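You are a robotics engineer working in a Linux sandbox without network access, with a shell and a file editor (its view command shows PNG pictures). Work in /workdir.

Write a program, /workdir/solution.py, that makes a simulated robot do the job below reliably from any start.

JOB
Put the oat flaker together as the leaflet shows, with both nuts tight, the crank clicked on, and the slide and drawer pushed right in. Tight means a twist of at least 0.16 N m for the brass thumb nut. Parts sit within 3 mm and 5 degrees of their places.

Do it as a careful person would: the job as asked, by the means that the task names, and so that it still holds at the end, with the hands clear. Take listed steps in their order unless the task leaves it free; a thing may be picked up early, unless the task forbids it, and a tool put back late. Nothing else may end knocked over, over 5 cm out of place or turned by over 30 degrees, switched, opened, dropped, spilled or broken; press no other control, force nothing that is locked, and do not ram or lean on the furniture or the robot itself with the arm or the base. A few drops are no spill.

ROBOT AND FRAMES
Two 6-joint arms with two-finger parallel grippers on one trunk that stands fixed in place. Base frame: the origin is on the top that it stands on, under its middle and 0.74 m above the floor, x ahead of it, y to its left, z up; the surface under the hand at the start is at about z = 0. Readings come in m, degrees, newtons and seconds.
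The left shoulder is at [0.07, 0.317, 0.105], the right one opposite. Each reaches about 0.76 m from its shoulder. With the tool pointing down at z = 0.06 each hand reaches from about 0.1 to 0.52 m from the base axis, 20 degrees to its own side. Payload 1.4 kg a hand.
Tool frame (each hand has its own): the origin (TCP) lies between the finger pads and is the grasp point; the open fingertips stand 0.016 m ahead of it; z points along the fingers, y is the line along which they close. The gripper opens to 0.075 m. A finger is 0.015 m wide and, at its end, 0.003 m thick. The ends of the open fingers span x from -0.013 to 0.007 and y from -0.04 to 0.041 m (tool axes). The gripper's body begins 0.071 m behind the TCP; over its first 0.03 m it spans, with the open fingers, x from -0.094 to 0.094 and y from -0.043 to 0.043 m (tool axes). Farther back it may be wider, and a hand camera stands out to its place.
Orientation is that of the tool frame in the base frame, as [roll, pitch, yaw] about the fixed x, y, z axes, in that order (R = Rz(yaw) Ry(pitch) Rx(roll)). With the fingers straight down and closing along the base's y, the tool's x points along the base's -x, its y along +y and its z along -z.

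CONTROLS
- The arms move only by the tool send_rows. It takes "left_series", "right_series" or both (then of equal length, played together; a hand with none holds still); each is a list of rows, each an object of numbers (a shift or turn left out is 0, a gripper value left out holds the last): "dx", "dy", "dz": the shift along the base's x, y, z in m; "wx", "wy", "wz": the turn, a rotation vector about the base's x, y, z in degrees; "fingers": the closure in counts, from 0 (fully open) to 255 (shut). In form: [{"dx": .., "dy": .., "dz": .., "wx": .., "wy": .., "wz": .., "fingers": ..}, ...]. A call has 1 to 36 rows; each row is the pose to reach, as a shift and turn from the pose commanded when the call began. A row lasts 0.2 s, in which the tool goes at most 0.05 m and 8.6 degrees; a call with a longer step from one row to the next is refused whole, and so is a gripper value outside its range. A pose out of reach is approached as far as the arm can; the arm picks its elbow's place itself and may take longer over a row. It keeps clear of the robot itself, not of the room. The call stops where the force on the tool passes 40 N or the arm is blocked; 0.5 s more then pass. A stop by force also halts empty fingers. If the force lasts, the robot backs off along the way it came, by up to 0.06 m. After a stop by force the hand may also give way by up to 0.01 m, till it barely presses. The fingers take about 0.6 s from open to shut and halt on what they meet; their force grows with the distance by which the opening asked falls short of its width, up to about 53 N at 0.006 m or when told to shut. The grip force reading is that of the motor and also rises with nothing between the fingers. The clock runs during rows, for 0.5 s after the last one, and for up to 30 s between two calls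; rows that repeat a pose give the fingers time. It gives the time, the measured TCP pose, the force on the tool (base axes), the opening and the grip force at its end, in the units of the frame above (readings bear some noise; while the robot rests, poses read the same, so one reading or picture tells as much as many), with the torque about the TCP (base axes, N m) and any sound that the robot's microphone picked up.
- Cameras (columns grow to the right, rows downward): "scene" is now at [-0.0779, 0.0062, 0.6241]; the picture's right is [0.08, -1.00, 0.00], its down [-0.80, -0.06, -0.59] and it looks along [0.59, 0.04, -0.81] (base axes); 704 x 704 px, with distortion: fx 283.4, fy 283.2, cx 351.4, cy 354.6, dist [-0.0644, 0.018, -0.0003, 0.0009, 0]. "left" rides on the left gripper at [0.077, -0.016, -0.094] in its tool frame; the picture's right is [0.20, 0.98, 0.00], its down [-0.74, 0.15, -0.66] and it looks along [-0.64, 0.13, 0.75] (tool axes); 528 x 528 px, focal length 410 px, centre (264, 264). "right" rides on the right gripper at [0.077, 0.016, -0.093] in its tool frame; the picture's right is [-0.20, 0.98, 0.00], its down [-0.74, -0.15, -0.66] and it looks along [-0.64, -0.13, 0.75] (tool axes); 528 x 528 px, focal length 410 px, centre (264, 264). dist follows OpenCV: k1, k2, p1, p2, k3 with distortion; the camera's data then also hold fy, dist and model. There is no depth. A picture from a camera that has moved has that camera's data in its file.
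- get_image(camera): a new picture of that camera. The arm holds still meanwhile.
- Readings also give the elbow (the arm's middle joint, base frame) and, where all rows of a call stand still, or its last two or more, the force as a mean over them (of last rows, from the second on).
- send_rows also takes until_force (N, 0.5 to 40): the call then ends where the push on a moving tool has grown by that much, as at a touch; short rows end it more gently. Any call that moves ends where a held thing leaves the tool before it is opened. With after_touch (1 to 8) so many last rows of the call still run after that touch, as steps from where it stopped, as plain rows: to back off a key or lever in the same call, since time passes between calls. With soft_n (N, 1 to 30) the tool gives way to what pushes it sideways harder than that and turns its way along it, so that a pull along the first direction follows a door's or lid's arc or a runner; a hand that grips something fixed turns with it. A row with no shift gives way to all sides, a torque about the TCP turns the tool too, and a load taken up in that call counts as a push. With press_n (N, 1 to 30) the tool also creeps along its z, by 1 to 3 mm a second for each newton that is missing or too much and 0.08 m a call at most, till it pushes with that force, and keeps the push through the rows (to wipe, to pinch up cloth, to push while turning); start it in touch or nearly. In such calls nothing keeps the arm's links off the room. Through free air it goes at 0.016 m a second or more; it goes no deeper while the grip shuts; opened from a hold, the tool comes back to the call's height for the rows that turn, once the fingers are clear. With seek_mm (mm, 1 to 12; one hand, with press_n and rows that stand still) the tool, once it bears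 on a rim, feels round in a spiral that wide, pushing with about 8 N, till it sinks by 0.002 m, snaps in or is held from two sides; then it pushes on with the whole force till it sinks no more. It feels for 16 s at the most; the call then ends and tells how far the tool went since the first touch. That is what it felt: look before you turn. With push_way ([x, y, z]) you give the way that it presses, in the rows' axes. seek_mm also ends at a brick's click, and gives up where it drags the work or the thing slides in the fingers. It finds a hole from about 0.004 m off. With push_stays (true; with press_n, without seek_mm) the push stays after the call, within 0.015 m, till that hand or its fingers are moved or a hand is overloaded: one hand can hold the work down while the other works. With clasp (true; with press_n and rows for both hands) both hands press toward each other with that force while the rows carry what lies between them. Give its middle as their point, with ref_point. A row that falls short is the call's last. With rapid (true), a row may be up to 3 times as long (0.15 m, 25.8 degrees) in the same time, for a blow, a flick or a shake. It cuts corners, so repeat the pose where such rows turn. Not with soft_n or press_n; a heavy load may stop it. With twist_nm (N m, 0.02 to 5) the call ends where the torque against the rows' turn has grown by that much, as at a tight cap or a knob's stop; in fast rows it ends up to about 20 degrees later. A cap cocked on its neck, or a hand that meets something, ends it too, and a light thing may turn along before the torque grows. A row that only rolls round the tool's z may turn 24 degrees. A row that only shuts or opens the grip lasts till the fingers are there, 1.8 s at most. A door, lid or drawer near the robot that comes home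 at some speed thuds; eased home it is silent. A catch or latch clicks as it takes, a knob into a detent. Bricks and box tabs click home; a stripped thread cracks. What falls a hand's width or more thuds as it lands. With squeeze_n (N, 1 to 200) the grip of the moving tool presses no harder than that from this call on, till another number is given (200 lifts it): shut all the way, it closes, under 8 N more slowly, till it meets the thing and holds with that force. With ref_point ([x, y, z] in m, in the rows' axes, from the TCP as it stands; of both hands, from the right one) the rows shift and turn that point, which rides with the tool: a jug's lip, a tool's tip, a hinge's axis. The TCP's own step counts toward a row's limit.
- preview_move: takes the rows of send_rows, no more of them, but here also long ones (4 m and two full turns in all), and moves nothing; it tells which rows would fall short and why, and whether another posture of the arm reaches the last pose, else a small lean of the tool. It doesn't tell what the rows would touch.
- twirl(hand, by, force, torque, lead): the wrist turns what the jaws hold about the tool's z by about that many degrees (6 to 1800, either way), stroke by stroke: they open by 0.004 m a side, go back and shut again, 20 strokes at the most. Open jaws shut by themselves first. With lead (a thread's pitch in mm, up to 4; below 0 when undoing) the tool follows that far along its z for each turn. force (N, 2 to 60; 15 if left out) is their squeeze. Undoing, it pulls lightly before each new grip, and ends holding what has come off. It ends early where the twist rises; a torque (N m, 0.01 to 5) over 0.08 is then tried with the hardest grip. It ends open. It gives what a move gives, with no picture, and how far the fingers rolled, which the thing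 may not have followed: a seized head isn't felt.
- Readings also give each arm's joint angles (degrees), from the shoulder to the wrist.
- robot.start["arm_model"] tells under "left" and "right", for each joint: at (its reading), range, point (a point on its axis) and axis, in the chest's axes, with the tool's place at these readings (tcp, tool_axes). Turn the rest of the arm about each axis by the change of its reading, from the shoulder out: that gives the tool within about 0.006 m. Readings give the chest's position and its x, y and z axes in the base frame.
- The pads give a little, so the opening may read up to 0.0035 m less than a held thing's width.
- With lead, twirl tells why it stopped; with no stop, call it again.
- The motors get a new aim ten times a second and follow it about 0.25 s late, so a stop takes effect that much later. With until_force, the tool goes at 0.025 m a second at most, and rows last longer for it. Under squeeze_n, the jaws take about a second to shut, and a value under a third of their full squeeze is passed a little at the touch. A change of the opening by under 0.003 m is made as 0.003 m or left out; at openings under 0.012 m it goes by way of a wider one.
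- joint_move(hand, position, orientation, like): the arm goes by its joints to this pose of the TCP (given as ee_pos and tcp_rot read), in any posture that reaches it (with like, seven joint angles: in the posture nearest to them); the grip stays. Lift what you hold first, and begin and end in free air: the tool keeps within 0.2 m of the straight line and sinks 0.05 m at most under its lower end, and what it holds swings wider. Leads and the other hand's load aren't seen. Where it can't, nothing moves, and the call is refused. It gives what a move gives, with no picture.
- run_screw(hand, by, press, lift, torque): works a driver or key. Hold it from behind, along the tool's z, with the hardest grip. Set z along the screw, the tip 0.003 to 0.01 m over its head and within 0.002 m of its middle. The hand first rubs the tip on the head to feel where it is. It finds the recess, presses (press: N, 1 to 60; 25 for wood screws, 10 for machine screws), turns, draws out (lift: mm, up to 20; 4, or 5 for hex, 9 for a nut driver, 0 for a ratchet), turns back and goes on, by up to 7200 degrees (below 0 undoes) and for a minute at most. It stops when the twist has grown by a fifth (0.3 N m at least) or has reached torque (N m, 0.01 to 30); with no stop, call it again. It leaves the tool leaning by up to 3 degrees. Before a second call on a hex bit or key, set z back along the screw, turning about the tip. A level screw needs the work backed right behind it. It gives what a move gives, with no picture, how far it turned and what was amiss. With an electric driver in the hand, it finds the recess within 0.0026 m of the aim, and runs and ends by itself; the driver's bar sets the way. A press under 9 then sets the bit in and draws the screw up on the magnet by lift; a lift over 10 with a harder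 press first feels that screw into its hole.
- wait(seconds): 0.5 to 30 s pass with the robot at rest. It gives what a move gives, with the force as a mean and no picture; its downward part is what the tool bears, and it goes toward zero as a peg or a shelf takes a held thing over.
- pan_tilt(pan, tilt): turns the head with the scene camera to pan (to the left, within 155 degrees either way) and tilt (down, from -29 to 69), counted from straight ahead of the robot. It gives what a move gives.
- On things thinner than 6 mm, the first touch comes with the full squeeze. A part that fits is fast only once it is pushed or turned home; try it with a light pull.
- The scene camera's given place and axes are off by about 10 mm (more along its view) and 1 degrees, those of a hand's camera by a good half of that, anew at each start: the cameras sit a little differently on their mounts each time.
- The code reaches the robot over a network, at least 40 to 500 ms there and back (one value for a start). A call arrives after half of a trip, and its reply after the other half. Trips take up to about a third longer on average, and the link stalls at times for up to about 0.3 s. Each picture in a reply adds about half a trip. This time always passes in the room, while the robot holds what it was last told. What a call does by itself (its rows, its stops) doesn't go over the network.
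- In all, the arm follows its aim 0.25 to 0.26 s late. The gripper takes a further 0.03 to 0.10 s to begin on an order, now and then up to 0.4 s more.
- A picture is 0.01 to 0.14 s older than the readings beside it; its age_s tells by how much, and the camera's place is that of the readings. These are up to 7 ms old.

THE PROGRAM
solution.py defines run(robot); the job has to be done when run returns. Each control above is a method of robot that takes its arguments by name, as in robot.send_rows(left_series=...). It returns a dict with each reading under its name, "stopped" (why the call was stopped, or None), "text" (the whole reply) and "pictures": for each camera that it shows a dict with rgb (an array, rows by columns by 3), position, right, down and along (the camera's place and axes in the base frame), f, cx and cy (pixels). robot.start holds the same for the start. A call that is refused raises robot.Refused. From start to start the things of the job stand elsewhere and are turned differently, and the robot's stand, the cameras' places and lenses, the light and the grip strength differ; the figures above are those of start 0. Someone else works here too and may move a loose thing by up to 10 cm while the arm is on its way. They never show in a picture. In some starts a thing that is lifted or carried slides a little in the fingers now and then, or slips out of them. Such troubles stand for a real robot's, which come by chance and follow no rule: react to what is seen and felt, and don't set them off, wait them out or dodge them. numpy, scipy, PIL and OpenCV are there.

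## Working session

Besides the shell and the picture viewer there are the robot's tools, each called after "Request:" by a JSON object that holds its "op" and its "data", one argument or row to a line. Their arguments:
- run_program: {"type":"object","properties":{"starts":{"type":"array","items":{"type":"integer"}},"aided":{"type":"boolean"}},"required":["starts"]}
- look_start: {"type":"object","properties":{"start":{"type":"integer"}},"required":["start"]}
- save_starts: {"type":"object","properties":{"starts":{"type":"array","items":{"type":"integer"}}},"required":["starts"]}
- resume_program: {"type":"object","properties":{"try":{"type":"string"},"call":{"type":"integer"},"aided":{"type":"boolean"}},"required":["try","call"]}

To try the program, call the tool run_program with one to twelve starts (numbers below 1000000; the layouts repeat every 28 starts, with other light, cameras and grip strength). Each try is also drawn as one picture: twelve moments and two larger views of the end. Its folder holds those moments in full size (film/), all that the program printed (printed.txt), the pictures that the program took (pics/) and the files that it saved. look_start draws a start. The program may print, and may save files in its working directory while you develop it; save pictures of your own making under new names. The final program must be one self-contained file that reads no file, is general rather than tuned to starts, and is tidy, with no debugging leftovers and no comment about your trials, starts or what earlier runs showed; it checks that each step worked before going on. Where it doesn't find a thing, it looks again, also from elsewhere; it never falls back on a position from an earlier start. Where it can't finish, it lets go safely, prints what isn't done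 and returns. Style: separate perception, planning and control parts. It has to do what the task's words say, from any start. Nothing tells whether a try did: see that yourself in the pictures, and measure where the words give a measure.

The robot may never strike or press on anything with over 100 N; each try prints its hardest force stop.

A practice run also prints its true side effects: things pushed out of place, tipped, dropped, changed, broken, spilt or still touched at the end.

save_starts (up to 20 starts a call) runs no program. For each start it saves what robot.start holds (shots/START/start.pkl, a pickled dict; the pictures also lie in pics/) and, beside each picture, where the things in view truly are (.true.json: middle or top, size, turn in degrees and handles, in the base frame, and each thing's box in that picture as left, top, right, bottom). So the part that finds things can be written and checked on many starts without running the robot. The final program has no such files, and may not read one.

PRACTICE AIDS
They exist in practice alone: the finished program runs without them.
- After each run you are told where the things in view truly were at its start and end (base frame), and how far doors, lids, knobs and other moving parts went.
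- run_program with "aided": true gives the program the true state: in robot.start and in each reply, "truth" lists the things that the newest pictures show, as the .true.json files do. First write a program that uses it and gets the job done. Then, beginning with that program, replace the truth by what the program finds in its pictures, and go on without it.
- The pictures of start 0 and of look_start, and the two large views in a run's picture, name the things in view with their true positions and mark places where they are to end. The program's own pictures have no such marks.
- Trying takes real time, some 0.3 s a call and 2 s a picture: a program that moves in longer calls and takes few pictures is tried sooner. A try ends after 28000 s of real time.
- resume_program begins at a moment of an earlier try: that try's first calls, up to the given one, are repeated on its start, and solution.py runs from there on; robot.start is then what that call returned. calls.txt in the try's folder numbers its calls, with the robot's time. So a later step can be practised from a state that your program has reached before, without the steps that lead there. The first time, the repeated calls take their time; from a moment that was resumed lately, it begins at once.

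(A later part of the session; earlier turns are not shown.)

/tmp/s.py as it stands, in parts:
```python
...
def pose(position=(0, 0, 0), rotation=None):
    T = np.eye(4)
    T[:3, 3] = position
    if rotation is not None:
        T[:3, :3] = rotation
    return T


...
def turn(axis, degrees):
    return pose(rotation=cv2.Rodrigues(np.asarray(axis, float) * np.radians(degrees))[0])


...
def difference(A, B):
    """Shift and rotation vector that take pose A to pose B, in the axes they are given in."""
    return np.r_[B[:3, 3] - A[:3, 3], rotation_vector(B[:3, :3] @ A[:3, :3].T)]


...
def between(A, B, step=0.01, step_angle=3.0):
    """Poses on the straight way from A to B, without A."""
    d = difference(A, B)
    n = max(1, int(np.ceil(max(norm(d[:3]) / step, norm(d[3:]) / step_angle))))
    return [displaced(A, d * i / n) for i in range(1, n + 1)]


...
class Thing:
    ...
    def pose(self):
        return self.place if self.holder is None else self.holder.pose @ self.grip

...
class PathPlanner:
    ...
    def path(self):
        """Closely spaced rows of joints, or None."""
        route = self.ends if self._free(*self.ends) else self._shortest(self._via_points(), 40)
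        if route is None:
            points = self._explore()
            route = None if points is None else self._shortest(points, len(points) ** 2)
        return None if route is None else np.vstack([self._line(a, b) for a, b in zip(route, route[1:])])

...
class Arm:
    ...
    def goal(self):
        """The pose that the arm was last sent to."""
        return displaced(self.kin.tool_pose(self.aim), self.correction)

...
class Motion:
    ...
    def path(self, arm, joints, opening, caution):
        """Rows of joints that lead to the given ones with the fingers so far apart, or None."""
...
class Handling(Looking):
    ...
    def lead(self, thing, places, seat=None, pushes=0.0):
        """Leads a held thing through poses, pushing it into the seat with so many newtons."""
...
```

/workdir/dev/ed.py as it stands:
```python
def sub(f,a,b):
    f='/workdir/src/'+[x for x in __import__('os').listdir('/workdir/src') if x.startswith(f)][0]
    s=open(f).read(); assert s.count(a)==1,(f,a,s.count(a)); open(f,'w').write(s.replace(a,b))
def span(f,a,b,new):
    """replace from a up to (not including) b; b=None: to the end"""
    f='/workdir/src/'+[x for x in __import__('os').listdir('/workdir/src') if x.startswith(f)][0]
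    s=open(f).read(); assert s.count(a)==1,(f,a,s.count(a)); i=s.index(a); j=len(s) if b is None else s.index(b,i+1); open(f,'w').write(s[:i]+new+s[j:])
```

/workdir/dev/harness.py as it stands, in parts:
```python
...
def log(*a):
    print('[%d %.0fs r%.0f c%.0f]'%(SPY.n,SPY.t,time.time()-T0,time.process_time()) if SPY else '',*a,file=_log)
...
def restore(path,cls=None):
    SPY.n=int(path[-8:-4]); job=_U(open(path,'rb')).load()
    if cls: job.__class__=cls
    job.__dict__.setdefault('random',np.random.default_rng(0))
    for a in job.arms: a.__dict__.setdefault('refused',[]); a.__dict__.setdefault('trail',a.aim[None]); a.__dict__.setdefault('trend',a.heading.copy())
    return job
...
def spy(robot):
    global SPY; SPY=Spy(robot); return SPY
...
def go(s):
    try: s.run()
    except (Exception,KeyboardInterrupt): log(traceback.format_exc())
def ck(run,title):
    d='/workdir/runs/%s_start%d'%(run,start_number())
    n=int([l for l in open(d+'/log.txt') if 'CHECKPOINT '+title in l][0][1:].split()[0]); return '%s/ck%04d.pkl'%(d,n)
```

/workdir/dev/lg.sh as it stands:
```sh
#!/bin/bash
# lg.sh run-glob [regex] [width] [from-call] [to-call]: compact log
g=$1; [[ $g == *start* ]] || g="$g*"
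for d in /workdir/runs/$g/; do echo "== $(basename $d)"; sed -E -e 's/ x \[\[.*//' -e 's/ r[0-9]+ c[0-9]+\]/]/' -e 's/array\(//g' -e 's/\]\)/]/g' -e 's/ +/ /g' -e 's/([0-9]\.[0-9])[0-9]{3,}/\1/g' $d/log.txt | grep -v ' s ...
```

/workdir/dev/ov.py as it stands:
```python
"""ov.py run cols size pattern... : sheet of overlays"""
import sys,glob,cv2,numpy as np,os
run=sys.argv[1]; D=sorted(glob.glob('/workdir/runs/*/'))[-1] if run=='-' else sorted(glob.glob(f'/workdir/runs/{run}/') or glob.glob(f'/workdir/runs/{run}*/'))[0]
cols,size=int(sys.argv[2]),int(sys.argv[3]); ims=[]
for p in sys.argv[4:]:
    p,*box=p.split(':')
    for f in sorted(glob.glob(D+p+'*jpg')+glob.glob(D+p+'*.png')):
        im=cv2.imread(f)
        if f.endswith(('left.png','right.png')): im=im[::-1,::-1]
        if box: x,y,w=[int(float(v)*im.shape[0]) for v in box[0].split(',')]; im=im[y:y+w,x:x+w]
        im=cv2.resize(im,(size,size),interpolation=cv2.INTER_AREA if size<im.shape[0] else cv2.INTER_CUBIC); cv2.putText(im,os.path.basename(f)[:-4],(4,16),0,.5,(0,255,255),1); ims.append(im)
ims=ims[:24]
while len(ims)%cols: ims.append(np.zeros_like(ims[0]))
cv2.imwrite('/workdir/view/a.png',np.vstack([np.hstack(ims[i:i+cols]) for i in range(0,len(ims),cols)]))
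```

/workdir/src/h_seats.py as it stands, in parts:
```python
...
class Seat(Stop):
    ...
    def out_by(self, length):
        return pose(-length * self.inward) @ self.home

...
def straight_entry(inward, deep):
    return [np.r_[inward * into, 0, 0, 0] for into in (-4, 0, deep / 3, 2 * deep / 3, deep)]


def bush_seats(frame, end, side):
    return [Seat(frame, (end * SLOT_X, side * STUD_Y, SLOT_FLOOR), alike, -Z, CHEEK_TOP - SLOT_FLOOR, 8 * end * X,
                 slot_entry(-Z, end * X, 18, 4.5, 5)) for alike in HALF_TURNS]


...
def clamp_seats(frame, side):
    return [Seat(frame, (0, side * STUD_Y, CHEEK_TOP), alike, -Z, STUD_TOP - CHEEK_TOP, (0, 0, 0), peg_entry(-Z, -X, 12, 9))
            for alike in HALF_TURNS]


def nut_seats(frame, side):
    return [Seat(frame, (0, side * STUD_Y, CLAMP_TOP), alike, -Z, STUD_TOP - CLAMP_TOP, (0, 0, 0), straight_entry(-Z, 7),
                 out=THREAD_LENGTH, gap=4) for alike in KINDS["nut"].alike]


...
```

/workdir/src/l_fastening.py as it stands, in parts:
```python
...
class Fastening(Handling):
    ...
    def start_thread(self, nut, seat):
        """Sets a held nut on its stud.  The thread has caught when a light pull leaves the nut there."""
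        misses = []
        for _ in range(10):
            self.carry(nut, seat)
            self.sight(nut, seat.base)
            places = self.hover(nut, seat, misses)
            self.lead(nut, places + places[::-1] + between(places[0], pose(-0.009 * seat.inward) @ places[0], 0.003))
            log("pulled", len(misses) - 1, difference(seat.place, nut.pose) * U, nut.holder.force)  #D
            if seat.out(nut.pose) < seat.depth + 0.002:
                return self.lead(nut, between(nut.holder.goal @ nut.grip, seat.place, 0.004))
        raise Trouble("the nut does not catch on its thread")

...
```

Request:
{"op": "resume_program", "data": {
  "try": "063_start108",
  "call": 391
}}

```text
start 108: the program ran to its end; ended at 2175 s after 1022 calls; force stops 1, the hardest at 41 N; side effects: flaker nut1 is still touched; picture: runs/065_start108/film.png
truly, at the start (base frame, m): bronze bush middle [0.147, 0.086, 0.011], turned 61.0 degrees; bronze bush middle [0.176, 0.234, 0.011], turned -120.0 degrees; bronze bush middle [0.207, -0.001, 0.011], turned 134.0 degrees; bronze bush middle [0.496, 0.136, 0.011], turned -130.0 degrees; long roller middle [0.391, 0.359, 0.024], turned -163.0 degrees; short roller middle [0.449, 0.383, 0.024], turned 17.0 degrees; clear guard middle [0.166, 0.454, 0.035], turned -98.0 degrees; clear guard middle [0.214, 0.447, 0.035], turned -98.0 degrees; bearing clamp middle [0.308, 0.55, 0.012], turned -88.0 degrees; oat hopper middle [0.625, 0.095, 0.056], turned 168.0 degrees; feed slide middle [0.423, -0.182, 0.009], turned -14.0 degrees; hopper lid middle [0.639, -0.176, 0.02], turned -29.0 degrees; flake drawer middle [0.36, -0.321, 0.029], turned -60.0 degrees; brass thumb nut middle [0.221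, 0.103, 0.008], turned -40.0 degrees; brass thumb nut middle [0.234, -0.157, 0.008], turned -100.0 degrees; flaker crank middle [0.364, -0.067, 0.01], turned 0.0 degrees
truly, at the end (base frame, m): bronze bush middle [0.334, 0.151, 0.119], turned 90.0 degrees; bronze bush middle [0.334, 0.049, 0.119], turned -90.0 degrees; bronze bush middle [0.366, 0.049, 0.119], turned -91.0 degrees; long roller middle [0.334, 0.093, 0.119], turned 0.0 degrees; short roller middle [0.365, 0.1, 0.118], turned 0.0 degrees; clear guard middle [0.312, 0.1, 0.108], turned 90.0 degrees; bearing clamp middle [0.35, 0.05, 0.136], turned 86.0 degrees; clear guard middle [0.388, 0.1, 0.108], turned -90.0 degrees; bearing clamp middle [0.349, 0.151, 0.136], turned -92.0 degrees; oat hopper middle [0.625, 0.095, 0.056], turned 168.0 degrees; feed slide middle [0.423, -0.182, 0.009], turned -14.0 degrees; hopper lid middle [0.639, -0.176, 0.02], turned -29.0 degrees; flake drawer middle [0.36, -0.321, 0.029], turned -60.0 degrees; brass thumb nut middle [0.347, 0.049, 0.173], turned -134.0 degrees; brass thumb nut middle [0.35, 0.151, 0.156], turned -53.0 degrees; flaker crank middle [0.364, -0.067, 0.01], turned 0.0 degrees
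```

```bash
cd /workdir && d=$(basename $(ls -d runs/* | tail -1)); N=60 dev/lg.sh $d 'TRIAL|undo|TROUB|Error|leant' 140
```

```text
== 065_start108
[411 553s] TRIAL straight deep [ 1.2 -0.9 -0.2 -0. -0.6 0.1] [ 2.7 -1.2 4.8] up 11.6 
[418 562s] TRIAL peg deep [-0.9 -0.8 0.6 0.1 -0.8 -0.1] [-3.1 0. -1.4] up 9.9 
[424 571s] TRIAL spiral deep [ 0.7 0.4 0. -0. -0.5 -0.2] [ 2.9 -1. 3.9] up 10.5 
[431 577s] TRIAL straight deep [ 0.8 -0.9 0.1 -0.3 -0.4 -0.1] [ 2.2 -1.1 3.5] up 11.3 
[437 585s] TRIAL peg deep [-2.2 -0.7 0.2 -0.2 -0.8 -0.3] [-2.6 0.1 -1.1] up 10.8 
[444 594s] TRIAL spiral deep [ 5.8 -1. 3.3 -0.8 -1.8 -0. ] [1.4 1.1 4.4] up 11.4 
[450 600s] TRIAL straight deep [ 0.9 -0.7 -0.2 -0.3 -0.4 -0.1] [ 1.8 -0.8 4.4] up 10.3 
[457 609s] TRIAL peg deep [-0.5 -0.6 0.1 0.2 -0.3 0. ] [-3.1 1.6 -0.4] up 9.8 
[463 617s] TRIAL spiral deep [ 0.1 -0.2 0.5 -0.2 -0.6 -0.1] [ 1.7 -1.3 4.1] up 10.2 
[470 624s] TRIAL straight deep [ 0. -1.6 0.5 -0. -0.2 -0.1] [ 2.7 -0.5 4.4] up 9.5 
[476 632s] TRIAL peg deep [-1.8 -0.2 0.5 -0.1 -0.3 -0.3] [-2.9 -0.2 1.6] up 1.5 CAUGHT
[477 634s] undo 15 [-0.62 1.06 12.36 0.19 0.08 15.14]
[484 644s] TRIAL spiral deep [ 0.9 0.1 0.5 -0.3 -0.3 -0.4] [ 2. -0.7 3.8] up 9.0 
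[490 650s] TRIAL straight deep [ 0.7 -0.7 0.7 -0.1 -0.4 0. ] [ 1.3 -1.4 4.2] up 8.7 
[497 658s] TRIAL peg deep [ 1.3 -0.4 -0.2 -0.4 -0.9 -0.5] [-2.5 0.6 -0.7] up 12.2 
[503 667s] TRIAL spiral deep [ 0.5 -0.5 0.2 -0.3 -0.5 -0.1] [0.5 0.8 2.4] up 10.0 
[510 674s] TRIAL straight deep [ 0.6 0. 0.2 -0.3 -0.5 0.1] [ 1.6 -2.1 2.9] up 9.3 
[528 697s] TROUBLE left nut the nut is not in its place
[560 762s] TROUBLE left nut the left arm cannot reach
[567 778s] TRIAL straight deep [-1. -1.5 0.6 -0.3 -0.5 -0.2] [-0.2 2.3 5. ] up 10.8 
[574 786s] TRIAL peg deep [ 0.2 -2.4 0.9 -0.7 -0.9 -0. ] [-1.7 -1.1 -1.6] up 13.0 
[580 794s] TRIAL spiral deep [-0.3 -1.8 1.8 -0.8 -0.5 -0.7] [1.9 1.1 4. ] up 14.0 
[587 801s] TRIAL straight deep [ 2.8 -1.1 4. -0.7 -1.4 0.2] [0.9 1.2 3. ] up 15.4 
[593 809s] TRIAL peg deep [-0. -1.9 0.6 -1. -0.7 -0.2] [-3.2 -1.1 -1.5] up 11.7 
[600 818s] TRIAL spiral deep [-0.6 -1.8 1.6 -0.3 -0.5 -0.2] [-0.2 1.8 3.4] up 12.8 
[606 824s] TRIAL straight deep [-0.1 -2.1 0.7 -0.5 -0.3 0.1] [ 2.4 -0.4 3.1] up 11.9 
[613 833s] TRIAL peg deep [-0.6 -2. 0.9 -0.4 -0.3 -0. ] [-3.1 0.2 0.3] up 9.1 
[619 841s] TRIAL spiral deep [-0.9 -1.8 0.9 -0.5 0. -0. ] [1. 2.1 3.5] up 12.4 
[626 848s] TRIAL straight deep [ 2.2 -1.5 1.8 -0.7 -0.9 0. ] [1.7 2.3 2.7] up 12.8 
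[632 856s] TRIAL peg deep [ 3.4 -2. 3.7 -0.4 -1.6 -0.2] [ 0.8 -0.3 2. ] up 13.0 
[639 865s] TRIAL spiral deep [ 4. -2.5 4.7 -1.1 -1.7 -0.2] [1.4 0.6 3.7] up 14.9 
[645 871s] TRIAL straight deep [ 1.5 -1.4 3.2 -0.7 -1.2 -0.2] [1. 0.6 4.1] up 11.4 
[652 880s] TRIAL peg deep [ 0.2 -2.8 0.7 -0.5 -0.6 0.2] [-1.9 -1.1 -1.2] up 10.6 
[658 888s] TRIAL spiral deep [-0.3 -2.1 1.5 -0.6 0.2 0.5] [1.6 1.8 4.3] up 13.1 
[665 895s] TRIAL straight deep [ 3. -2.1 4.3 -0.8 -1.6 -0.1] [1.3 0.8 3.4] up 12.8 
[671 903s] TRIAL peg deep [-0.2 -2.1 2. -0.8 -0.5 0.1] [-3.4 0. 0.9] up 12.5 
[678 912s] TRIAL spiral deep [ 0.4 -2.5 0.6 -0.6 -0.2 0.1] [2.2 0.8 2. ] up 12.0 
[684 918s] TRIAL straight deep [ 0.4 0.8 0.5 -0.2 -0.8 0. ] [0.3 0.4 2.7] up 11.5 
[691 927s] TRIAL peg deep [ 1. -2.2 -1.4 -0.5 -0.8 0.1] [-1.6 -1.9 -1.2] up 10.7 
[697 935s] TRIAL spiral deep [-0.1 -2.3 1.4 -0.4 -0.2 0.3] [0.9 2.6 4.8] up 11.3 
[704 942s] TRIAL straight deep [ 3.3 -3.5 1.2 -0.4 -0.9 0.1] [1.1 1.8 2.6] up 12.8 
[710 950s] TROUBLE left nut an arm was stopped: stopped in row 6 (left hand): the held thing left the tool; the commanded pose is now the me
[887 1356s] TRIAL straight deep [ 1.3 -0.6 1. -0.3 -0.7 0.1] [ 1.6 -1.3 4. ] up 11.3 
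[893 1364s] TRIAL peg deep [ 1. -1.4 0.6 -0.3 -0.6 -0.3] [-1.4 0.2 -1.5] up 12.7 
[900 1373s] TRIAL spiral deep [ 1.6 -0.3 -0.2 -0.3 -0.4 -0.1] [ 2.6 -1.5 3.8] up 10.5 
[906 1379s] TRIAL straight deep [ 1.7 -0.7 0.2 -0.4 -0.3 -0.1] [ 2. -2.3 4.4] up 8.6 
[913 1388s] TRIAL peg deep [-1.1 -0.7 1.3 0.2 -0.7 -0.1] [-3. -0.3 -0.3] up 9.2 
[919 1396s] TRIAL spiral deep [ 4.4 -2.8 4.6 -0.6 -1.7 -0.1] [ 0.6 -0.8 5. ] up 12.7 
[926 1403s] TRIAL straight deep [ 0. -0.2 1.1 -0.1 -0. 0.1] [ 1.1 -1.5 3.4] up 12.3 
[932 1411s] TRIAL peg deep [-1.8 -0.3 3.1 -0. -0.9 -0.2] [-3.9 1.7 -0.6] up 4.4 CAUGHT
[933 1413s] undo 15 [-2.23 -0.72 4.83 0.19 1.04 14.71]
[934 1415s] undo 30 [-0.72 0.89 12.02 0.23 -0.01 29.99]
[941 1426s] TRIAL spiral deep [ 2.1 -0.7 -0. 0. -0.2 -0.1] [1. 0.5 3. ] up 10.9 
[947 1432s] TRIAL straight deep [ 1.6 -0.8 -0.4 0. -0.3 0.3] [ 1.7 -1.2 4.3] up 8.1 
[954 1440s] TRIAL peg deep [ 0.4 -1.7 -0.3 -0.4 -0.6 -0.3] [-2.1 0.2 -2.1] up 11.0 
[960 1449s] TRIAL spiral deep [ 0.8 0.2 0.6 -0.4 -0.6 -0. ] [-0.3 0.5 1.4] up 8.6 
[967 1456s] TRIAL straight deep [ 0.4 -0.2 1.2 -0.4 -0.4 -0.1] [1.8 0.6 3.1] up 10.9 
[973 1463s] TRIAL peg deep [ 0.2 -1.3 -0.1 -0.6 -0.7 -0.5] [-2.6 -1. -0.4] up 9.2 
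[980 1472s] TRIAL spiral deep [ 4.3 -0.7 4.5 -0.9 -1.8 0. ] [0.8 0.7 4.7] up 11.8 
[986 1479s] TRIAL straight deep [-0.3 -0.4 0.9 -0.1 -0.6 -0.1] [1.8 0.1 4.2] up 8.7 
```

```bash
cd /workdir && N=26 dev/lg.sh 065_start108 . 170 510 567 | grep -v wide;  N=10 dev/lg.sh 065_start108 'stopped|TROUB|moves|locate' 200 705 890; N=10 dev/lg.sh 065_start108 'stopped|TROUB|moves|locate' 200 986 1500
```

```text
== 065_start108
[510 674s] TRIAL straight deep [ 0.6 0. 0.2 -0.3 -0.5 0.1] [ 1.6 -2.1 2.9] up 9.3 
[512 675s] fit sight nut 0.76/85 frame 0.57/94
[514 677s] fit sight nut 0.79/85 frame 0.56/135
[514 677s] hover [-0.33 0.27 -1.57 -0.03 0.19 0.02] [-0.82 0.73 0. ]
[515 678s] call send_rows {} stopped: stopped in row 5 (left hand): the held thing left the tool; the commanded pose is now the measured one | heard: thud / stopped in ro
[515 678s] ODD send_rows {'heard': 'thud'}
[518 680s] fit inspect nut 0.39/104 frame 0.56/60
[523 686s] fit inspect nut 0.28/135 frame 0.76/363
== 065_start108
[710 950s] call send_rows {} stopped: stopped in row 6 (left hand): the held thing left the tool; the commanded pose is now the measured one | stopped in row 6 (left hand): the held thing left the too
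[710 950s] TROUBLE left nut an arm was stopped: stopped in row 6 (left hand): the held thing left the tool; the commanded pose is now the measured one
[868 1313s] fit locate nut nut 0.81/121
[868 1313s] moves nut [ 245.27 -143.11 8. ] [('left', 60, [ 0.33, -0.07, -0.94], [350.53, 166.72])]
== 065_start108
[1031 1531s] call send_rows {} stopped: stopped in row 5 (left hand): the held thing left the tool; the commanded pose is now the measured one | stopped in row 5 (left hand): the held thing left the t
[1129 1754s] moves clamp [350.53 166.72 135.25] [('left', 56, [ 0.64, 0.03, -0.77], [350.53, 166.73])]
[1178 1843s] fit locate nut nut 0.77/134
[1178 1843s] moves nut [273.46 205.11 11.9 ] [('left', 0, [ 0.64, -0.59, -0.5 ], [354.79, 64.21])]
[1193 1871s] call send_rows {} stopped: stopped in row 5 (left hand): the force on the tool passed its limit at 41 N (the readings are from after the stop); the commanded pose is now the measured one 
[1193 1871s] TROUBLE right nut an arm was stopped: stopped in row 5 (left hand): the force on the tool passed its limit at 41 N (the readings are from after the stop); the commanded pose is now the me
[1195 1881s] call send_rows {} stopped: stopped in row 8 (left hand): the arm was blocked (hand on something outside); the commanded pose is now the measured one | stops so far: 2, the hardest at 41 N
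[1195 1881s] TROUBLE right nut an arm was stopped: stopped in row 8 (left hand): the arm was blocked (hand on something outside); the commanded pose is now the measured one
[1197 1891s] call send_rows {} stopped: stopped in row 7 (left hand): the arm was blocked (hand on something outside); the commanded pose is now the measured one | stops so far: 3, the hardest at 41 N
[1197 1891s] TROUBLE right nut an arm was stopped: stopped in row 7 (left hand): the arm was blocked (hand on something outside); the commanded pose is now the measured one
```

```bash
cd /workdir && N=30 dev/lg.sh 065_start108 . 200 1178 1230 | grep -v wide; ls runs/065_start108 | grep -E '^o(040|051|070|11[89])' | tr '\n' ' '; grep -E '^ *119[0-4] ' runs/065_start108/calls.txt | cut -c1-200; python3 dev/ov.py 065_start108 4 400 o0409:.25,.3,.5 o0514:.25,.3,.5 o0565:.25,.3,.5 o070*sight:.25,.3,.5 o118 o119
```

```text
== 065_start108
[1178 1843s] trials nut [(1, np.float64(0.77), 134, 0), (1, np.float64(0.77), 135, 0), (1, np.float64(0.77), 134, 0), (1, np.float64(0.77), 134, 0), (0, np.float64(0.39), 140, 0), (0, np.float64(0.39)
[1178 1843s] fit locate nut nut 0.77/134
[1178 1843s] moves nut [273.46 205.11 11.9 ] [('left', 0, [ 0.64, -0.59, -0.5 ], [354.79, 64.21])]
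[1182 1849s] fit before grasp nut 0.84/118
[1184 1852s] closed 22.9 23.8 [ 0.95 -0.28 -0.1 -0.22 0.06 0.1 ] [-0.7 0.5 2.8]
[1186 1853s] fit sight nut 0.82/92
[1190 1866s] fit sight nut 0.71/92 frame 0.25/228
[1192 1869s] fit sight nut 0.72/93 frame 0.22/215
[1192 1869s] hover [-26.2 139.97 -52.06 26.97 8.71 19.58] [ 0. 0. -0.]
[1193 1871s] call send_rows {} stopped: stopped in row 5 (left hand): the force on the tool passed its limit at 41 N (the readings are from after the stop); the commanded pose is now the measured one 
[1193 1871s] TROUBLE right nut an arm was stopped: stopped in row 5 (left hand): the force on the tool passed its limit at 41 N (the readings are from after the stop); the commanded pose is now the me
[1193 1871s] has_room nut 17.5 5.0
[1193 1871s] has_room nut 29.6 5.6
[1193 1871s] has_room nut 46.1 7.1
[1193 1871s] has_room nut 45.6 7.1
[1193 1871s] has_room nut 46.4 7.1
[1193 1871s] has_room nut 46.7 7.1
[1193 1871s] has_room nut 31.9 7.2
[1193 1871s] has_room nut 22.1 7.2
[1193 1871s] has_room nut 11.5 6.0
[1195 1881s] call send_rows {} stopped: stopped in row 8 (left hand): the arm was blocked (hand on something outside); the commanded pose is now the measured one | stops so far: 2, the hardest at 41 N
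[1195 1881s] TROUBLE right nut an arm was stopped: stopped in row 8 (left hand): the arm was blocked (hand on something outside); the commanded pose is now the measured one
[1195 1881s] has_room nut 17.5 5.0
[1195 1881s] has_room nut 29.6 5.6
[1195 1881s] has_room nut 46.1 7.1
[1195 1881s] has_room nut 45.6 7.1
[1195 1881s] has_room nut 46.4 7.1
[1195 1881s] has_room nut 46.7 7.1
[1195 1881s] has_room nut 31.9 7.2
[1195 1881s] has_room nut 22.1 7.2
o0400_before_grasp.jpg o0404_sight.jpg o0407_sight.jpg o0409_sight.jpg o0512_sight.jpg o0514_sight.jpg o0518_inspect.jpg o0700_sight.jpg o0702_sight.jpg o0706_sight.jpg o0708_sight.jpg o1182_before_grasp.jpg o1186_sight.jpg o1190_sight.jpg o1192_sight.jpg 1190 1865.6 s get_image
1191 1869.2 s send_rows
1192 1869.3 s get_image
1193 1871.0 s send_rows
1194 1879.0 s send_rows
```

View /workdir/view/a.png

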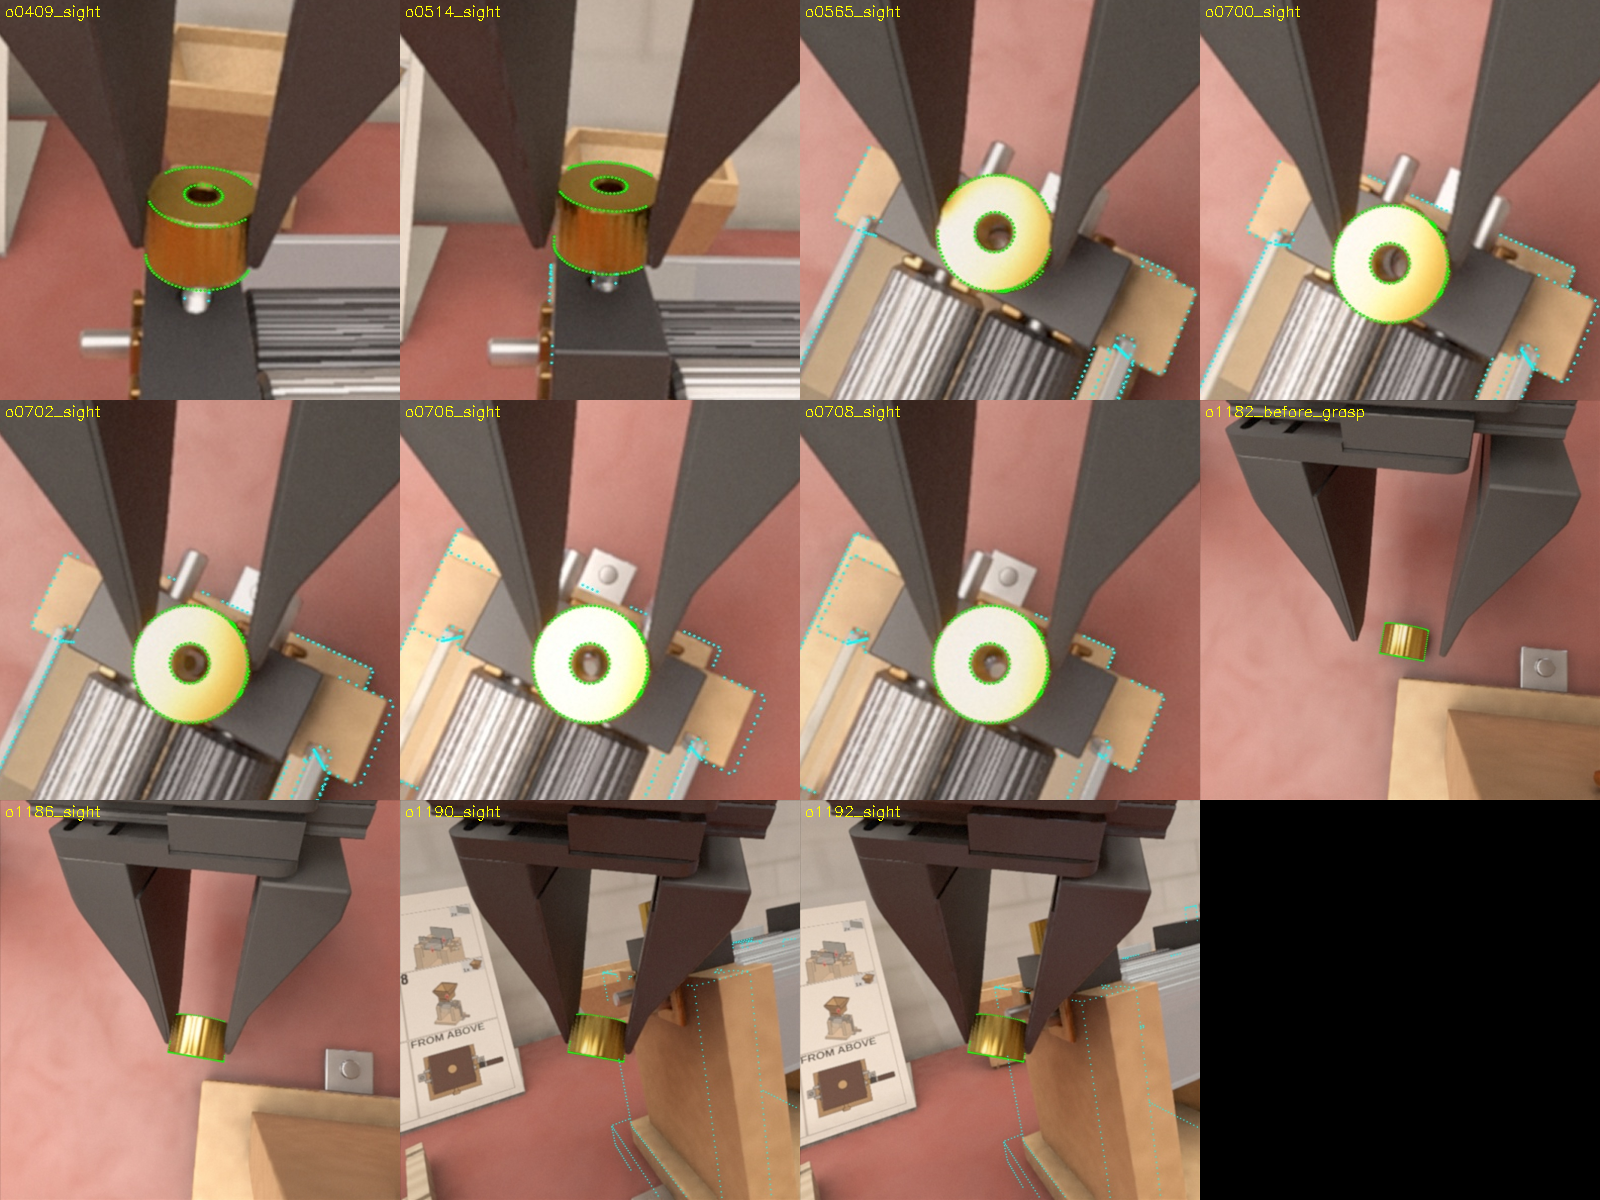

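```bash
cd /workdir && python3 - <<'E'
import sys; sys.path.insert(0,'dev')
from ed import *
sub('h_seats','''def bush_seats(''','''def thread_entry(inward, deep, angle):
    """Goes straight in, and turns clockwise there."""
    rows = [row + np.r_[0, 0, 0, -angle * inward] for row in straight_entry(inward, deep)]
    return rows + [np.r_[inward * deep, -left * inward] for left in np.linspace(angle, 0, 6)]


def bush_seats(''')
sub('h_seats','''(0, 0, 0), straight_entry(-Z, 7),
                 out=THREAD_LENGTH, gap=4)''','''(0, 0, 0),
                 thread_entry(-Z, 7, 30), out=THREAD_LENGTH, gap=4)''')
sub('l_fast','''            self.lead(nut, places + places[::-1] + between(places[0], pose(-0.009 * seat.inward) @ places[0], 0.003))
''','''            self.lead(nut, places + between(places[-1], pose(-0.016 * seat.inward) @ places[-1], 0.003))
''')
sub('l_fast','"""Sets a held nut on its stud.  The thread','"""Turns a held nut onto its stud.  The thread')
E
cat > dev/exp1.py <<'E'
exec(open('/workdir/dev/harness.py').read())
class T(DevJob):
    until='crank'
    def start_thread(s,nut,seat):
        arm=nut.holder
        for k in range(5):
            Job.start_thread(s,nut,seat)
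            for ang in (30,45,60,75):
                s.lead(nut,between(arm.goal@nut.grip,seat.out_by(seat.depth+0.002)@turn(Z,ang),0.003,6)+[seat.out_by(seat.depth+0.009)@turn(Z,ang)])
                if seat.out(nut.pose)>seat.depth+0.002: break
            log('  undo',ang,difference(seat.place,nut.pose)*U)
            if seat.out(nut.pose)<seat.depth+0.002: return s.lead(nut,between(arm.goal@nut.grip,seat.place,0.004))
        Job.start_thread(s,nut,seat)
def run(robot):
    spy(robot); s=restore(ck('063','right clamp'),T)
    go(s)
E
timeout 500 python3 dev/feas.py nut,drawer 2>&1 | tail -8 | cut -c1-250
```

```text
20 y-0.06 nu:r nu:r dr:r 2s
21 y-0.00 nu:l nu:r dr:rr 4s
22 y+0.00 nu:l nu:r dr:rr 4s
23 y+0.05 nu:l nu:r dr:rr 4s
24 y+0.11 nu:l nu:l dr:rl 4s
25 y+0.05 nu:l nu:r dr:rr 4s
26 y+0.01 nu:l nu:r dr:rr 4s
27 y-0.09 nu:r nu:r dr:r 2s
```

Request:
{"op": "resume_program", "data": {
  "try": "063_start108",
  "call": 391
}}

```text
start 108: the program ran to its end; ended at 1105 s after 294 calls; force stops 0; side effects: none; picture: runs/066_start108/film.png
truly, at the start (base frame, m): bronze bush middle [0.147, 0.086, 0.011], turned 61.0 degrees; bronze bush middle [0.176, 0.234, 0.011], turned -120.0 degrees; bronze bush middle [0.207, -0.001, 0.011], turned 134.0 degrees; bronze bush middle [0.496, 0.136, 0.011], turned -130.0 degrees; long roller middle [0.391, 0.359, 0.024], turned -163.0 degrees; short roller middle [0.449, 0.383, 0.024], turned 17.0 degrees; clear guard middle [0.166, 0.454, 0.035], turned -98.0 degrees; clear guard middle [0.214, 0.447, 0.035], turned -98.0 degrees; bearing clamp middle [0.308, 0.55, 0.012], turned -88.0 degrees; oat hopper middle [0.625, 0.095, 0.056], turned 168.0 degrees; feed slide middle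 [0.423, -0.182, 0.009], turned -14.0 degrees; hopper lid middle [0.639, -0.176, 0.02], turned -29.0 degrees; flake drawer middle [0.36, -0.321, 0.029], turned -60.0 degrees; brass thumb nut middle [0.221, 0.103, 0.008], turned -40.0 degrees; brass thumb nut middle [0.234, -0.157, 0.008], turned -100.0 degrees; flaker crank middle [0.364, -0.067, 0.01], turned 0.0 degrees
truly, at the end (base frame, m): bronze bush middle [0.335, 0.151, 0.119], turned 90.0 degrees; bronze bush middle [0.335, 0.049, 0.119], turned -90.0 degrees; bronze bush middle [0.365, 0.049, 0.119], turned -90.0 degrees; bronze bush middle [0.365, 0.151, 0.119], turned -90.0 degrees; long roller middle [0.335, 0.095, 0.118], turned 0.0 degrees; short roller middle [0.365, 0.1, 0.118], turned 0.0 degrees; clear guard middle [0.312, 0.1, 0.108], turned 90.0 degrees; bearing clamp middle [0.349, 0.049, 0.136], turned 90.0 degrees; clear guard middle [0.388, 0.1, 0.108], turned -90.0 degrees; bearing clamp middle [0.35, 0.151, 0.136], turned -90.0 degrees; oat hopper middle [0.625, 0.095, 0.056], turned 168.0 degrees; feed slide middle [0.423, -0.182, 0.009], turned -14.0 degrees; hopper lid middle [0.639, -0.176, 0.02], turned -29.0 degrees; flake drawer middle [0.36, -0.321, 0.029], turned -60.0 degrees; brass thumb nut middle [0.35, 0.151, 0.156], turned 12.0 degrees; brass thumb nut middle [0.35, 0.049, 0.156], turned -65.0 degrees
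```

```bash
cd /workdir && d=$(basename $(ls -d runs/* | tail -1)); N=60 dev/lg.sh $d 'pulled|undo|TROUB|Error|leant|error|tight [TF]' 120
```

```text
== 066_start108
[410 546s] pulled 0 [ 0.23 -0.86 1.16 0.37 1.42 0.21] [-1.6 1.4 -9.7]
[413 551s] undo 45 [-0.67 0.9 12.13 -0.05 0.1 45.04]
[420 559s] pulled 0 [ 0.47 -0.14 1.19 0.45 1.21 0.27] [-1.7 0.9 -9.6]
[423 564s] undo 45 [-0.45 1.86 13.49 0.13 -0.08 44.9 ]
[429 571s] pulled 0 [ 0.44 -0.6 1.59 0.29 1.44 0.29] [-2.6 0.9 -9.4]
[431 574s] undo 30 [ 0.38 -0.38 10.86 0.12 0.34 30.15]
[438 582s] pulled 0 [ 0.01 -1.44 1.56 0.21 1.17 0.06] [-1.3 1.1 -8.7]
[440 586s] undo 30 [ 0.71 -1.46 9.81 0.02 0.27 29.98]
[446 593s] pulled 0 [-0.08 -2.09 1.19 0.18 1.22 0.11] [-1.5 0.5 -9.3]
[448 596s] undo 30 [ 0.01 -0.17 10.78 0.13 0.32 29.9 ]
[455 604s] pulled 0 [ 0.89 -0.86 1.11 0.28 0.74 0.35] [-0.3 0.5 -8.8]
[459 607s] error nut [ 0.74 -0.14 6.63 -0.37 -0.86 0.1 ]
[539 823s] tight False
[542 825s] error clamp [ 1.13 0.21 -1.1 -0.86 -0.4 -0.38]
[564 860s] pulled 0 [ 1.11 -0.62 0.75 0.71 0.85 0.09] [-1.2 0.8 -9.3]
[566 864s] undo 30 [-0.33 0.52 14.37 -0.32 -0.14 29.78]
[573 871s] pulled 0 [ 1.89 -2.1 0.82 0.53 0.69 0.21] [-0.4 0.9 -8.8]
[575 874s] undo 30 [ 1.32 0.19 9.78 0.2 0.27 29.98]
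[581 881s] pulled 0 [ 0.45 -1.13 0.67 0.7 0.88 0.3 ] [-1.3 0.7 -8.7]
[583 884s] undo 30 [ 0.86 -0.84 9.88 0.13 0.43 29.86]
[590 892s] pulled 0 [ 0.92 -0.12 1.16 0.56 0.78 0.1 ] [-1.8 0.7 -7.5]
[592 895s] undo 30 [ 1.36 -1.01 8.05 0.49 0.5 30.07]
[598 902s] pulled 0 [ 0.81 -0.3 1.44 0.83 1.12 0.17] [-2.3 0.4 -7.6]
[601 906s] undo 45 [-1.21 1.69 12.26 0.17 -0.13 45.01]
[608 915s] pulled 0 [ 0.67 -0.17 1.27 0.75 0.97 0.14] [-1.5 0.6 -9.1]
[612 918s] error nut [ 0.55 0.34 7.73 -0.2 -0.9 0.3 ]
[682 1103s] tight False
[685 1105s] error clamp [ 0.03 0.78 -0.24 0.63 0.21 -0.28]
```

```bash
cd /workdir && python3 dev/build.py /tmp/s.py && cp -r src snap/s19 && cp dev/full.py dev/exp1.py && cat dev/full.py && cat solution.py && wc -l src/*.py
```

```text
undefined set()
unused defs set()
unused globals set()
set-only attrs set()
unused local resting {'_place'}
lines 3103 long []
exec(open('/workdir/dev/harness.py').read())
def run(robot):
    go(DevJob(spy(robot)))
    import resource; log('mem',resource.getrusage(resource.RUSAGE_SELF).ru_maxrss//1024)
exec(open('/workdir/dev/exp1.py').read())
    94 src/a_geometry.py
   127 src/b_shapes.py
   145 src/c_parts.py
    81 src/d_kinematics.py
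   235 src/e_world.py
   232 src/f_vision.py
   310 src/g_perception.py
   153 src/g_survey.py
   523 src/h_planning.py
   195 src/h_seats.py
   183 src/i_control.py
   291 src/j_skills.py
   240 src/k_handling.py
   154 src/l_fastening.py
   144 src/m_job.py
  3107 total
```

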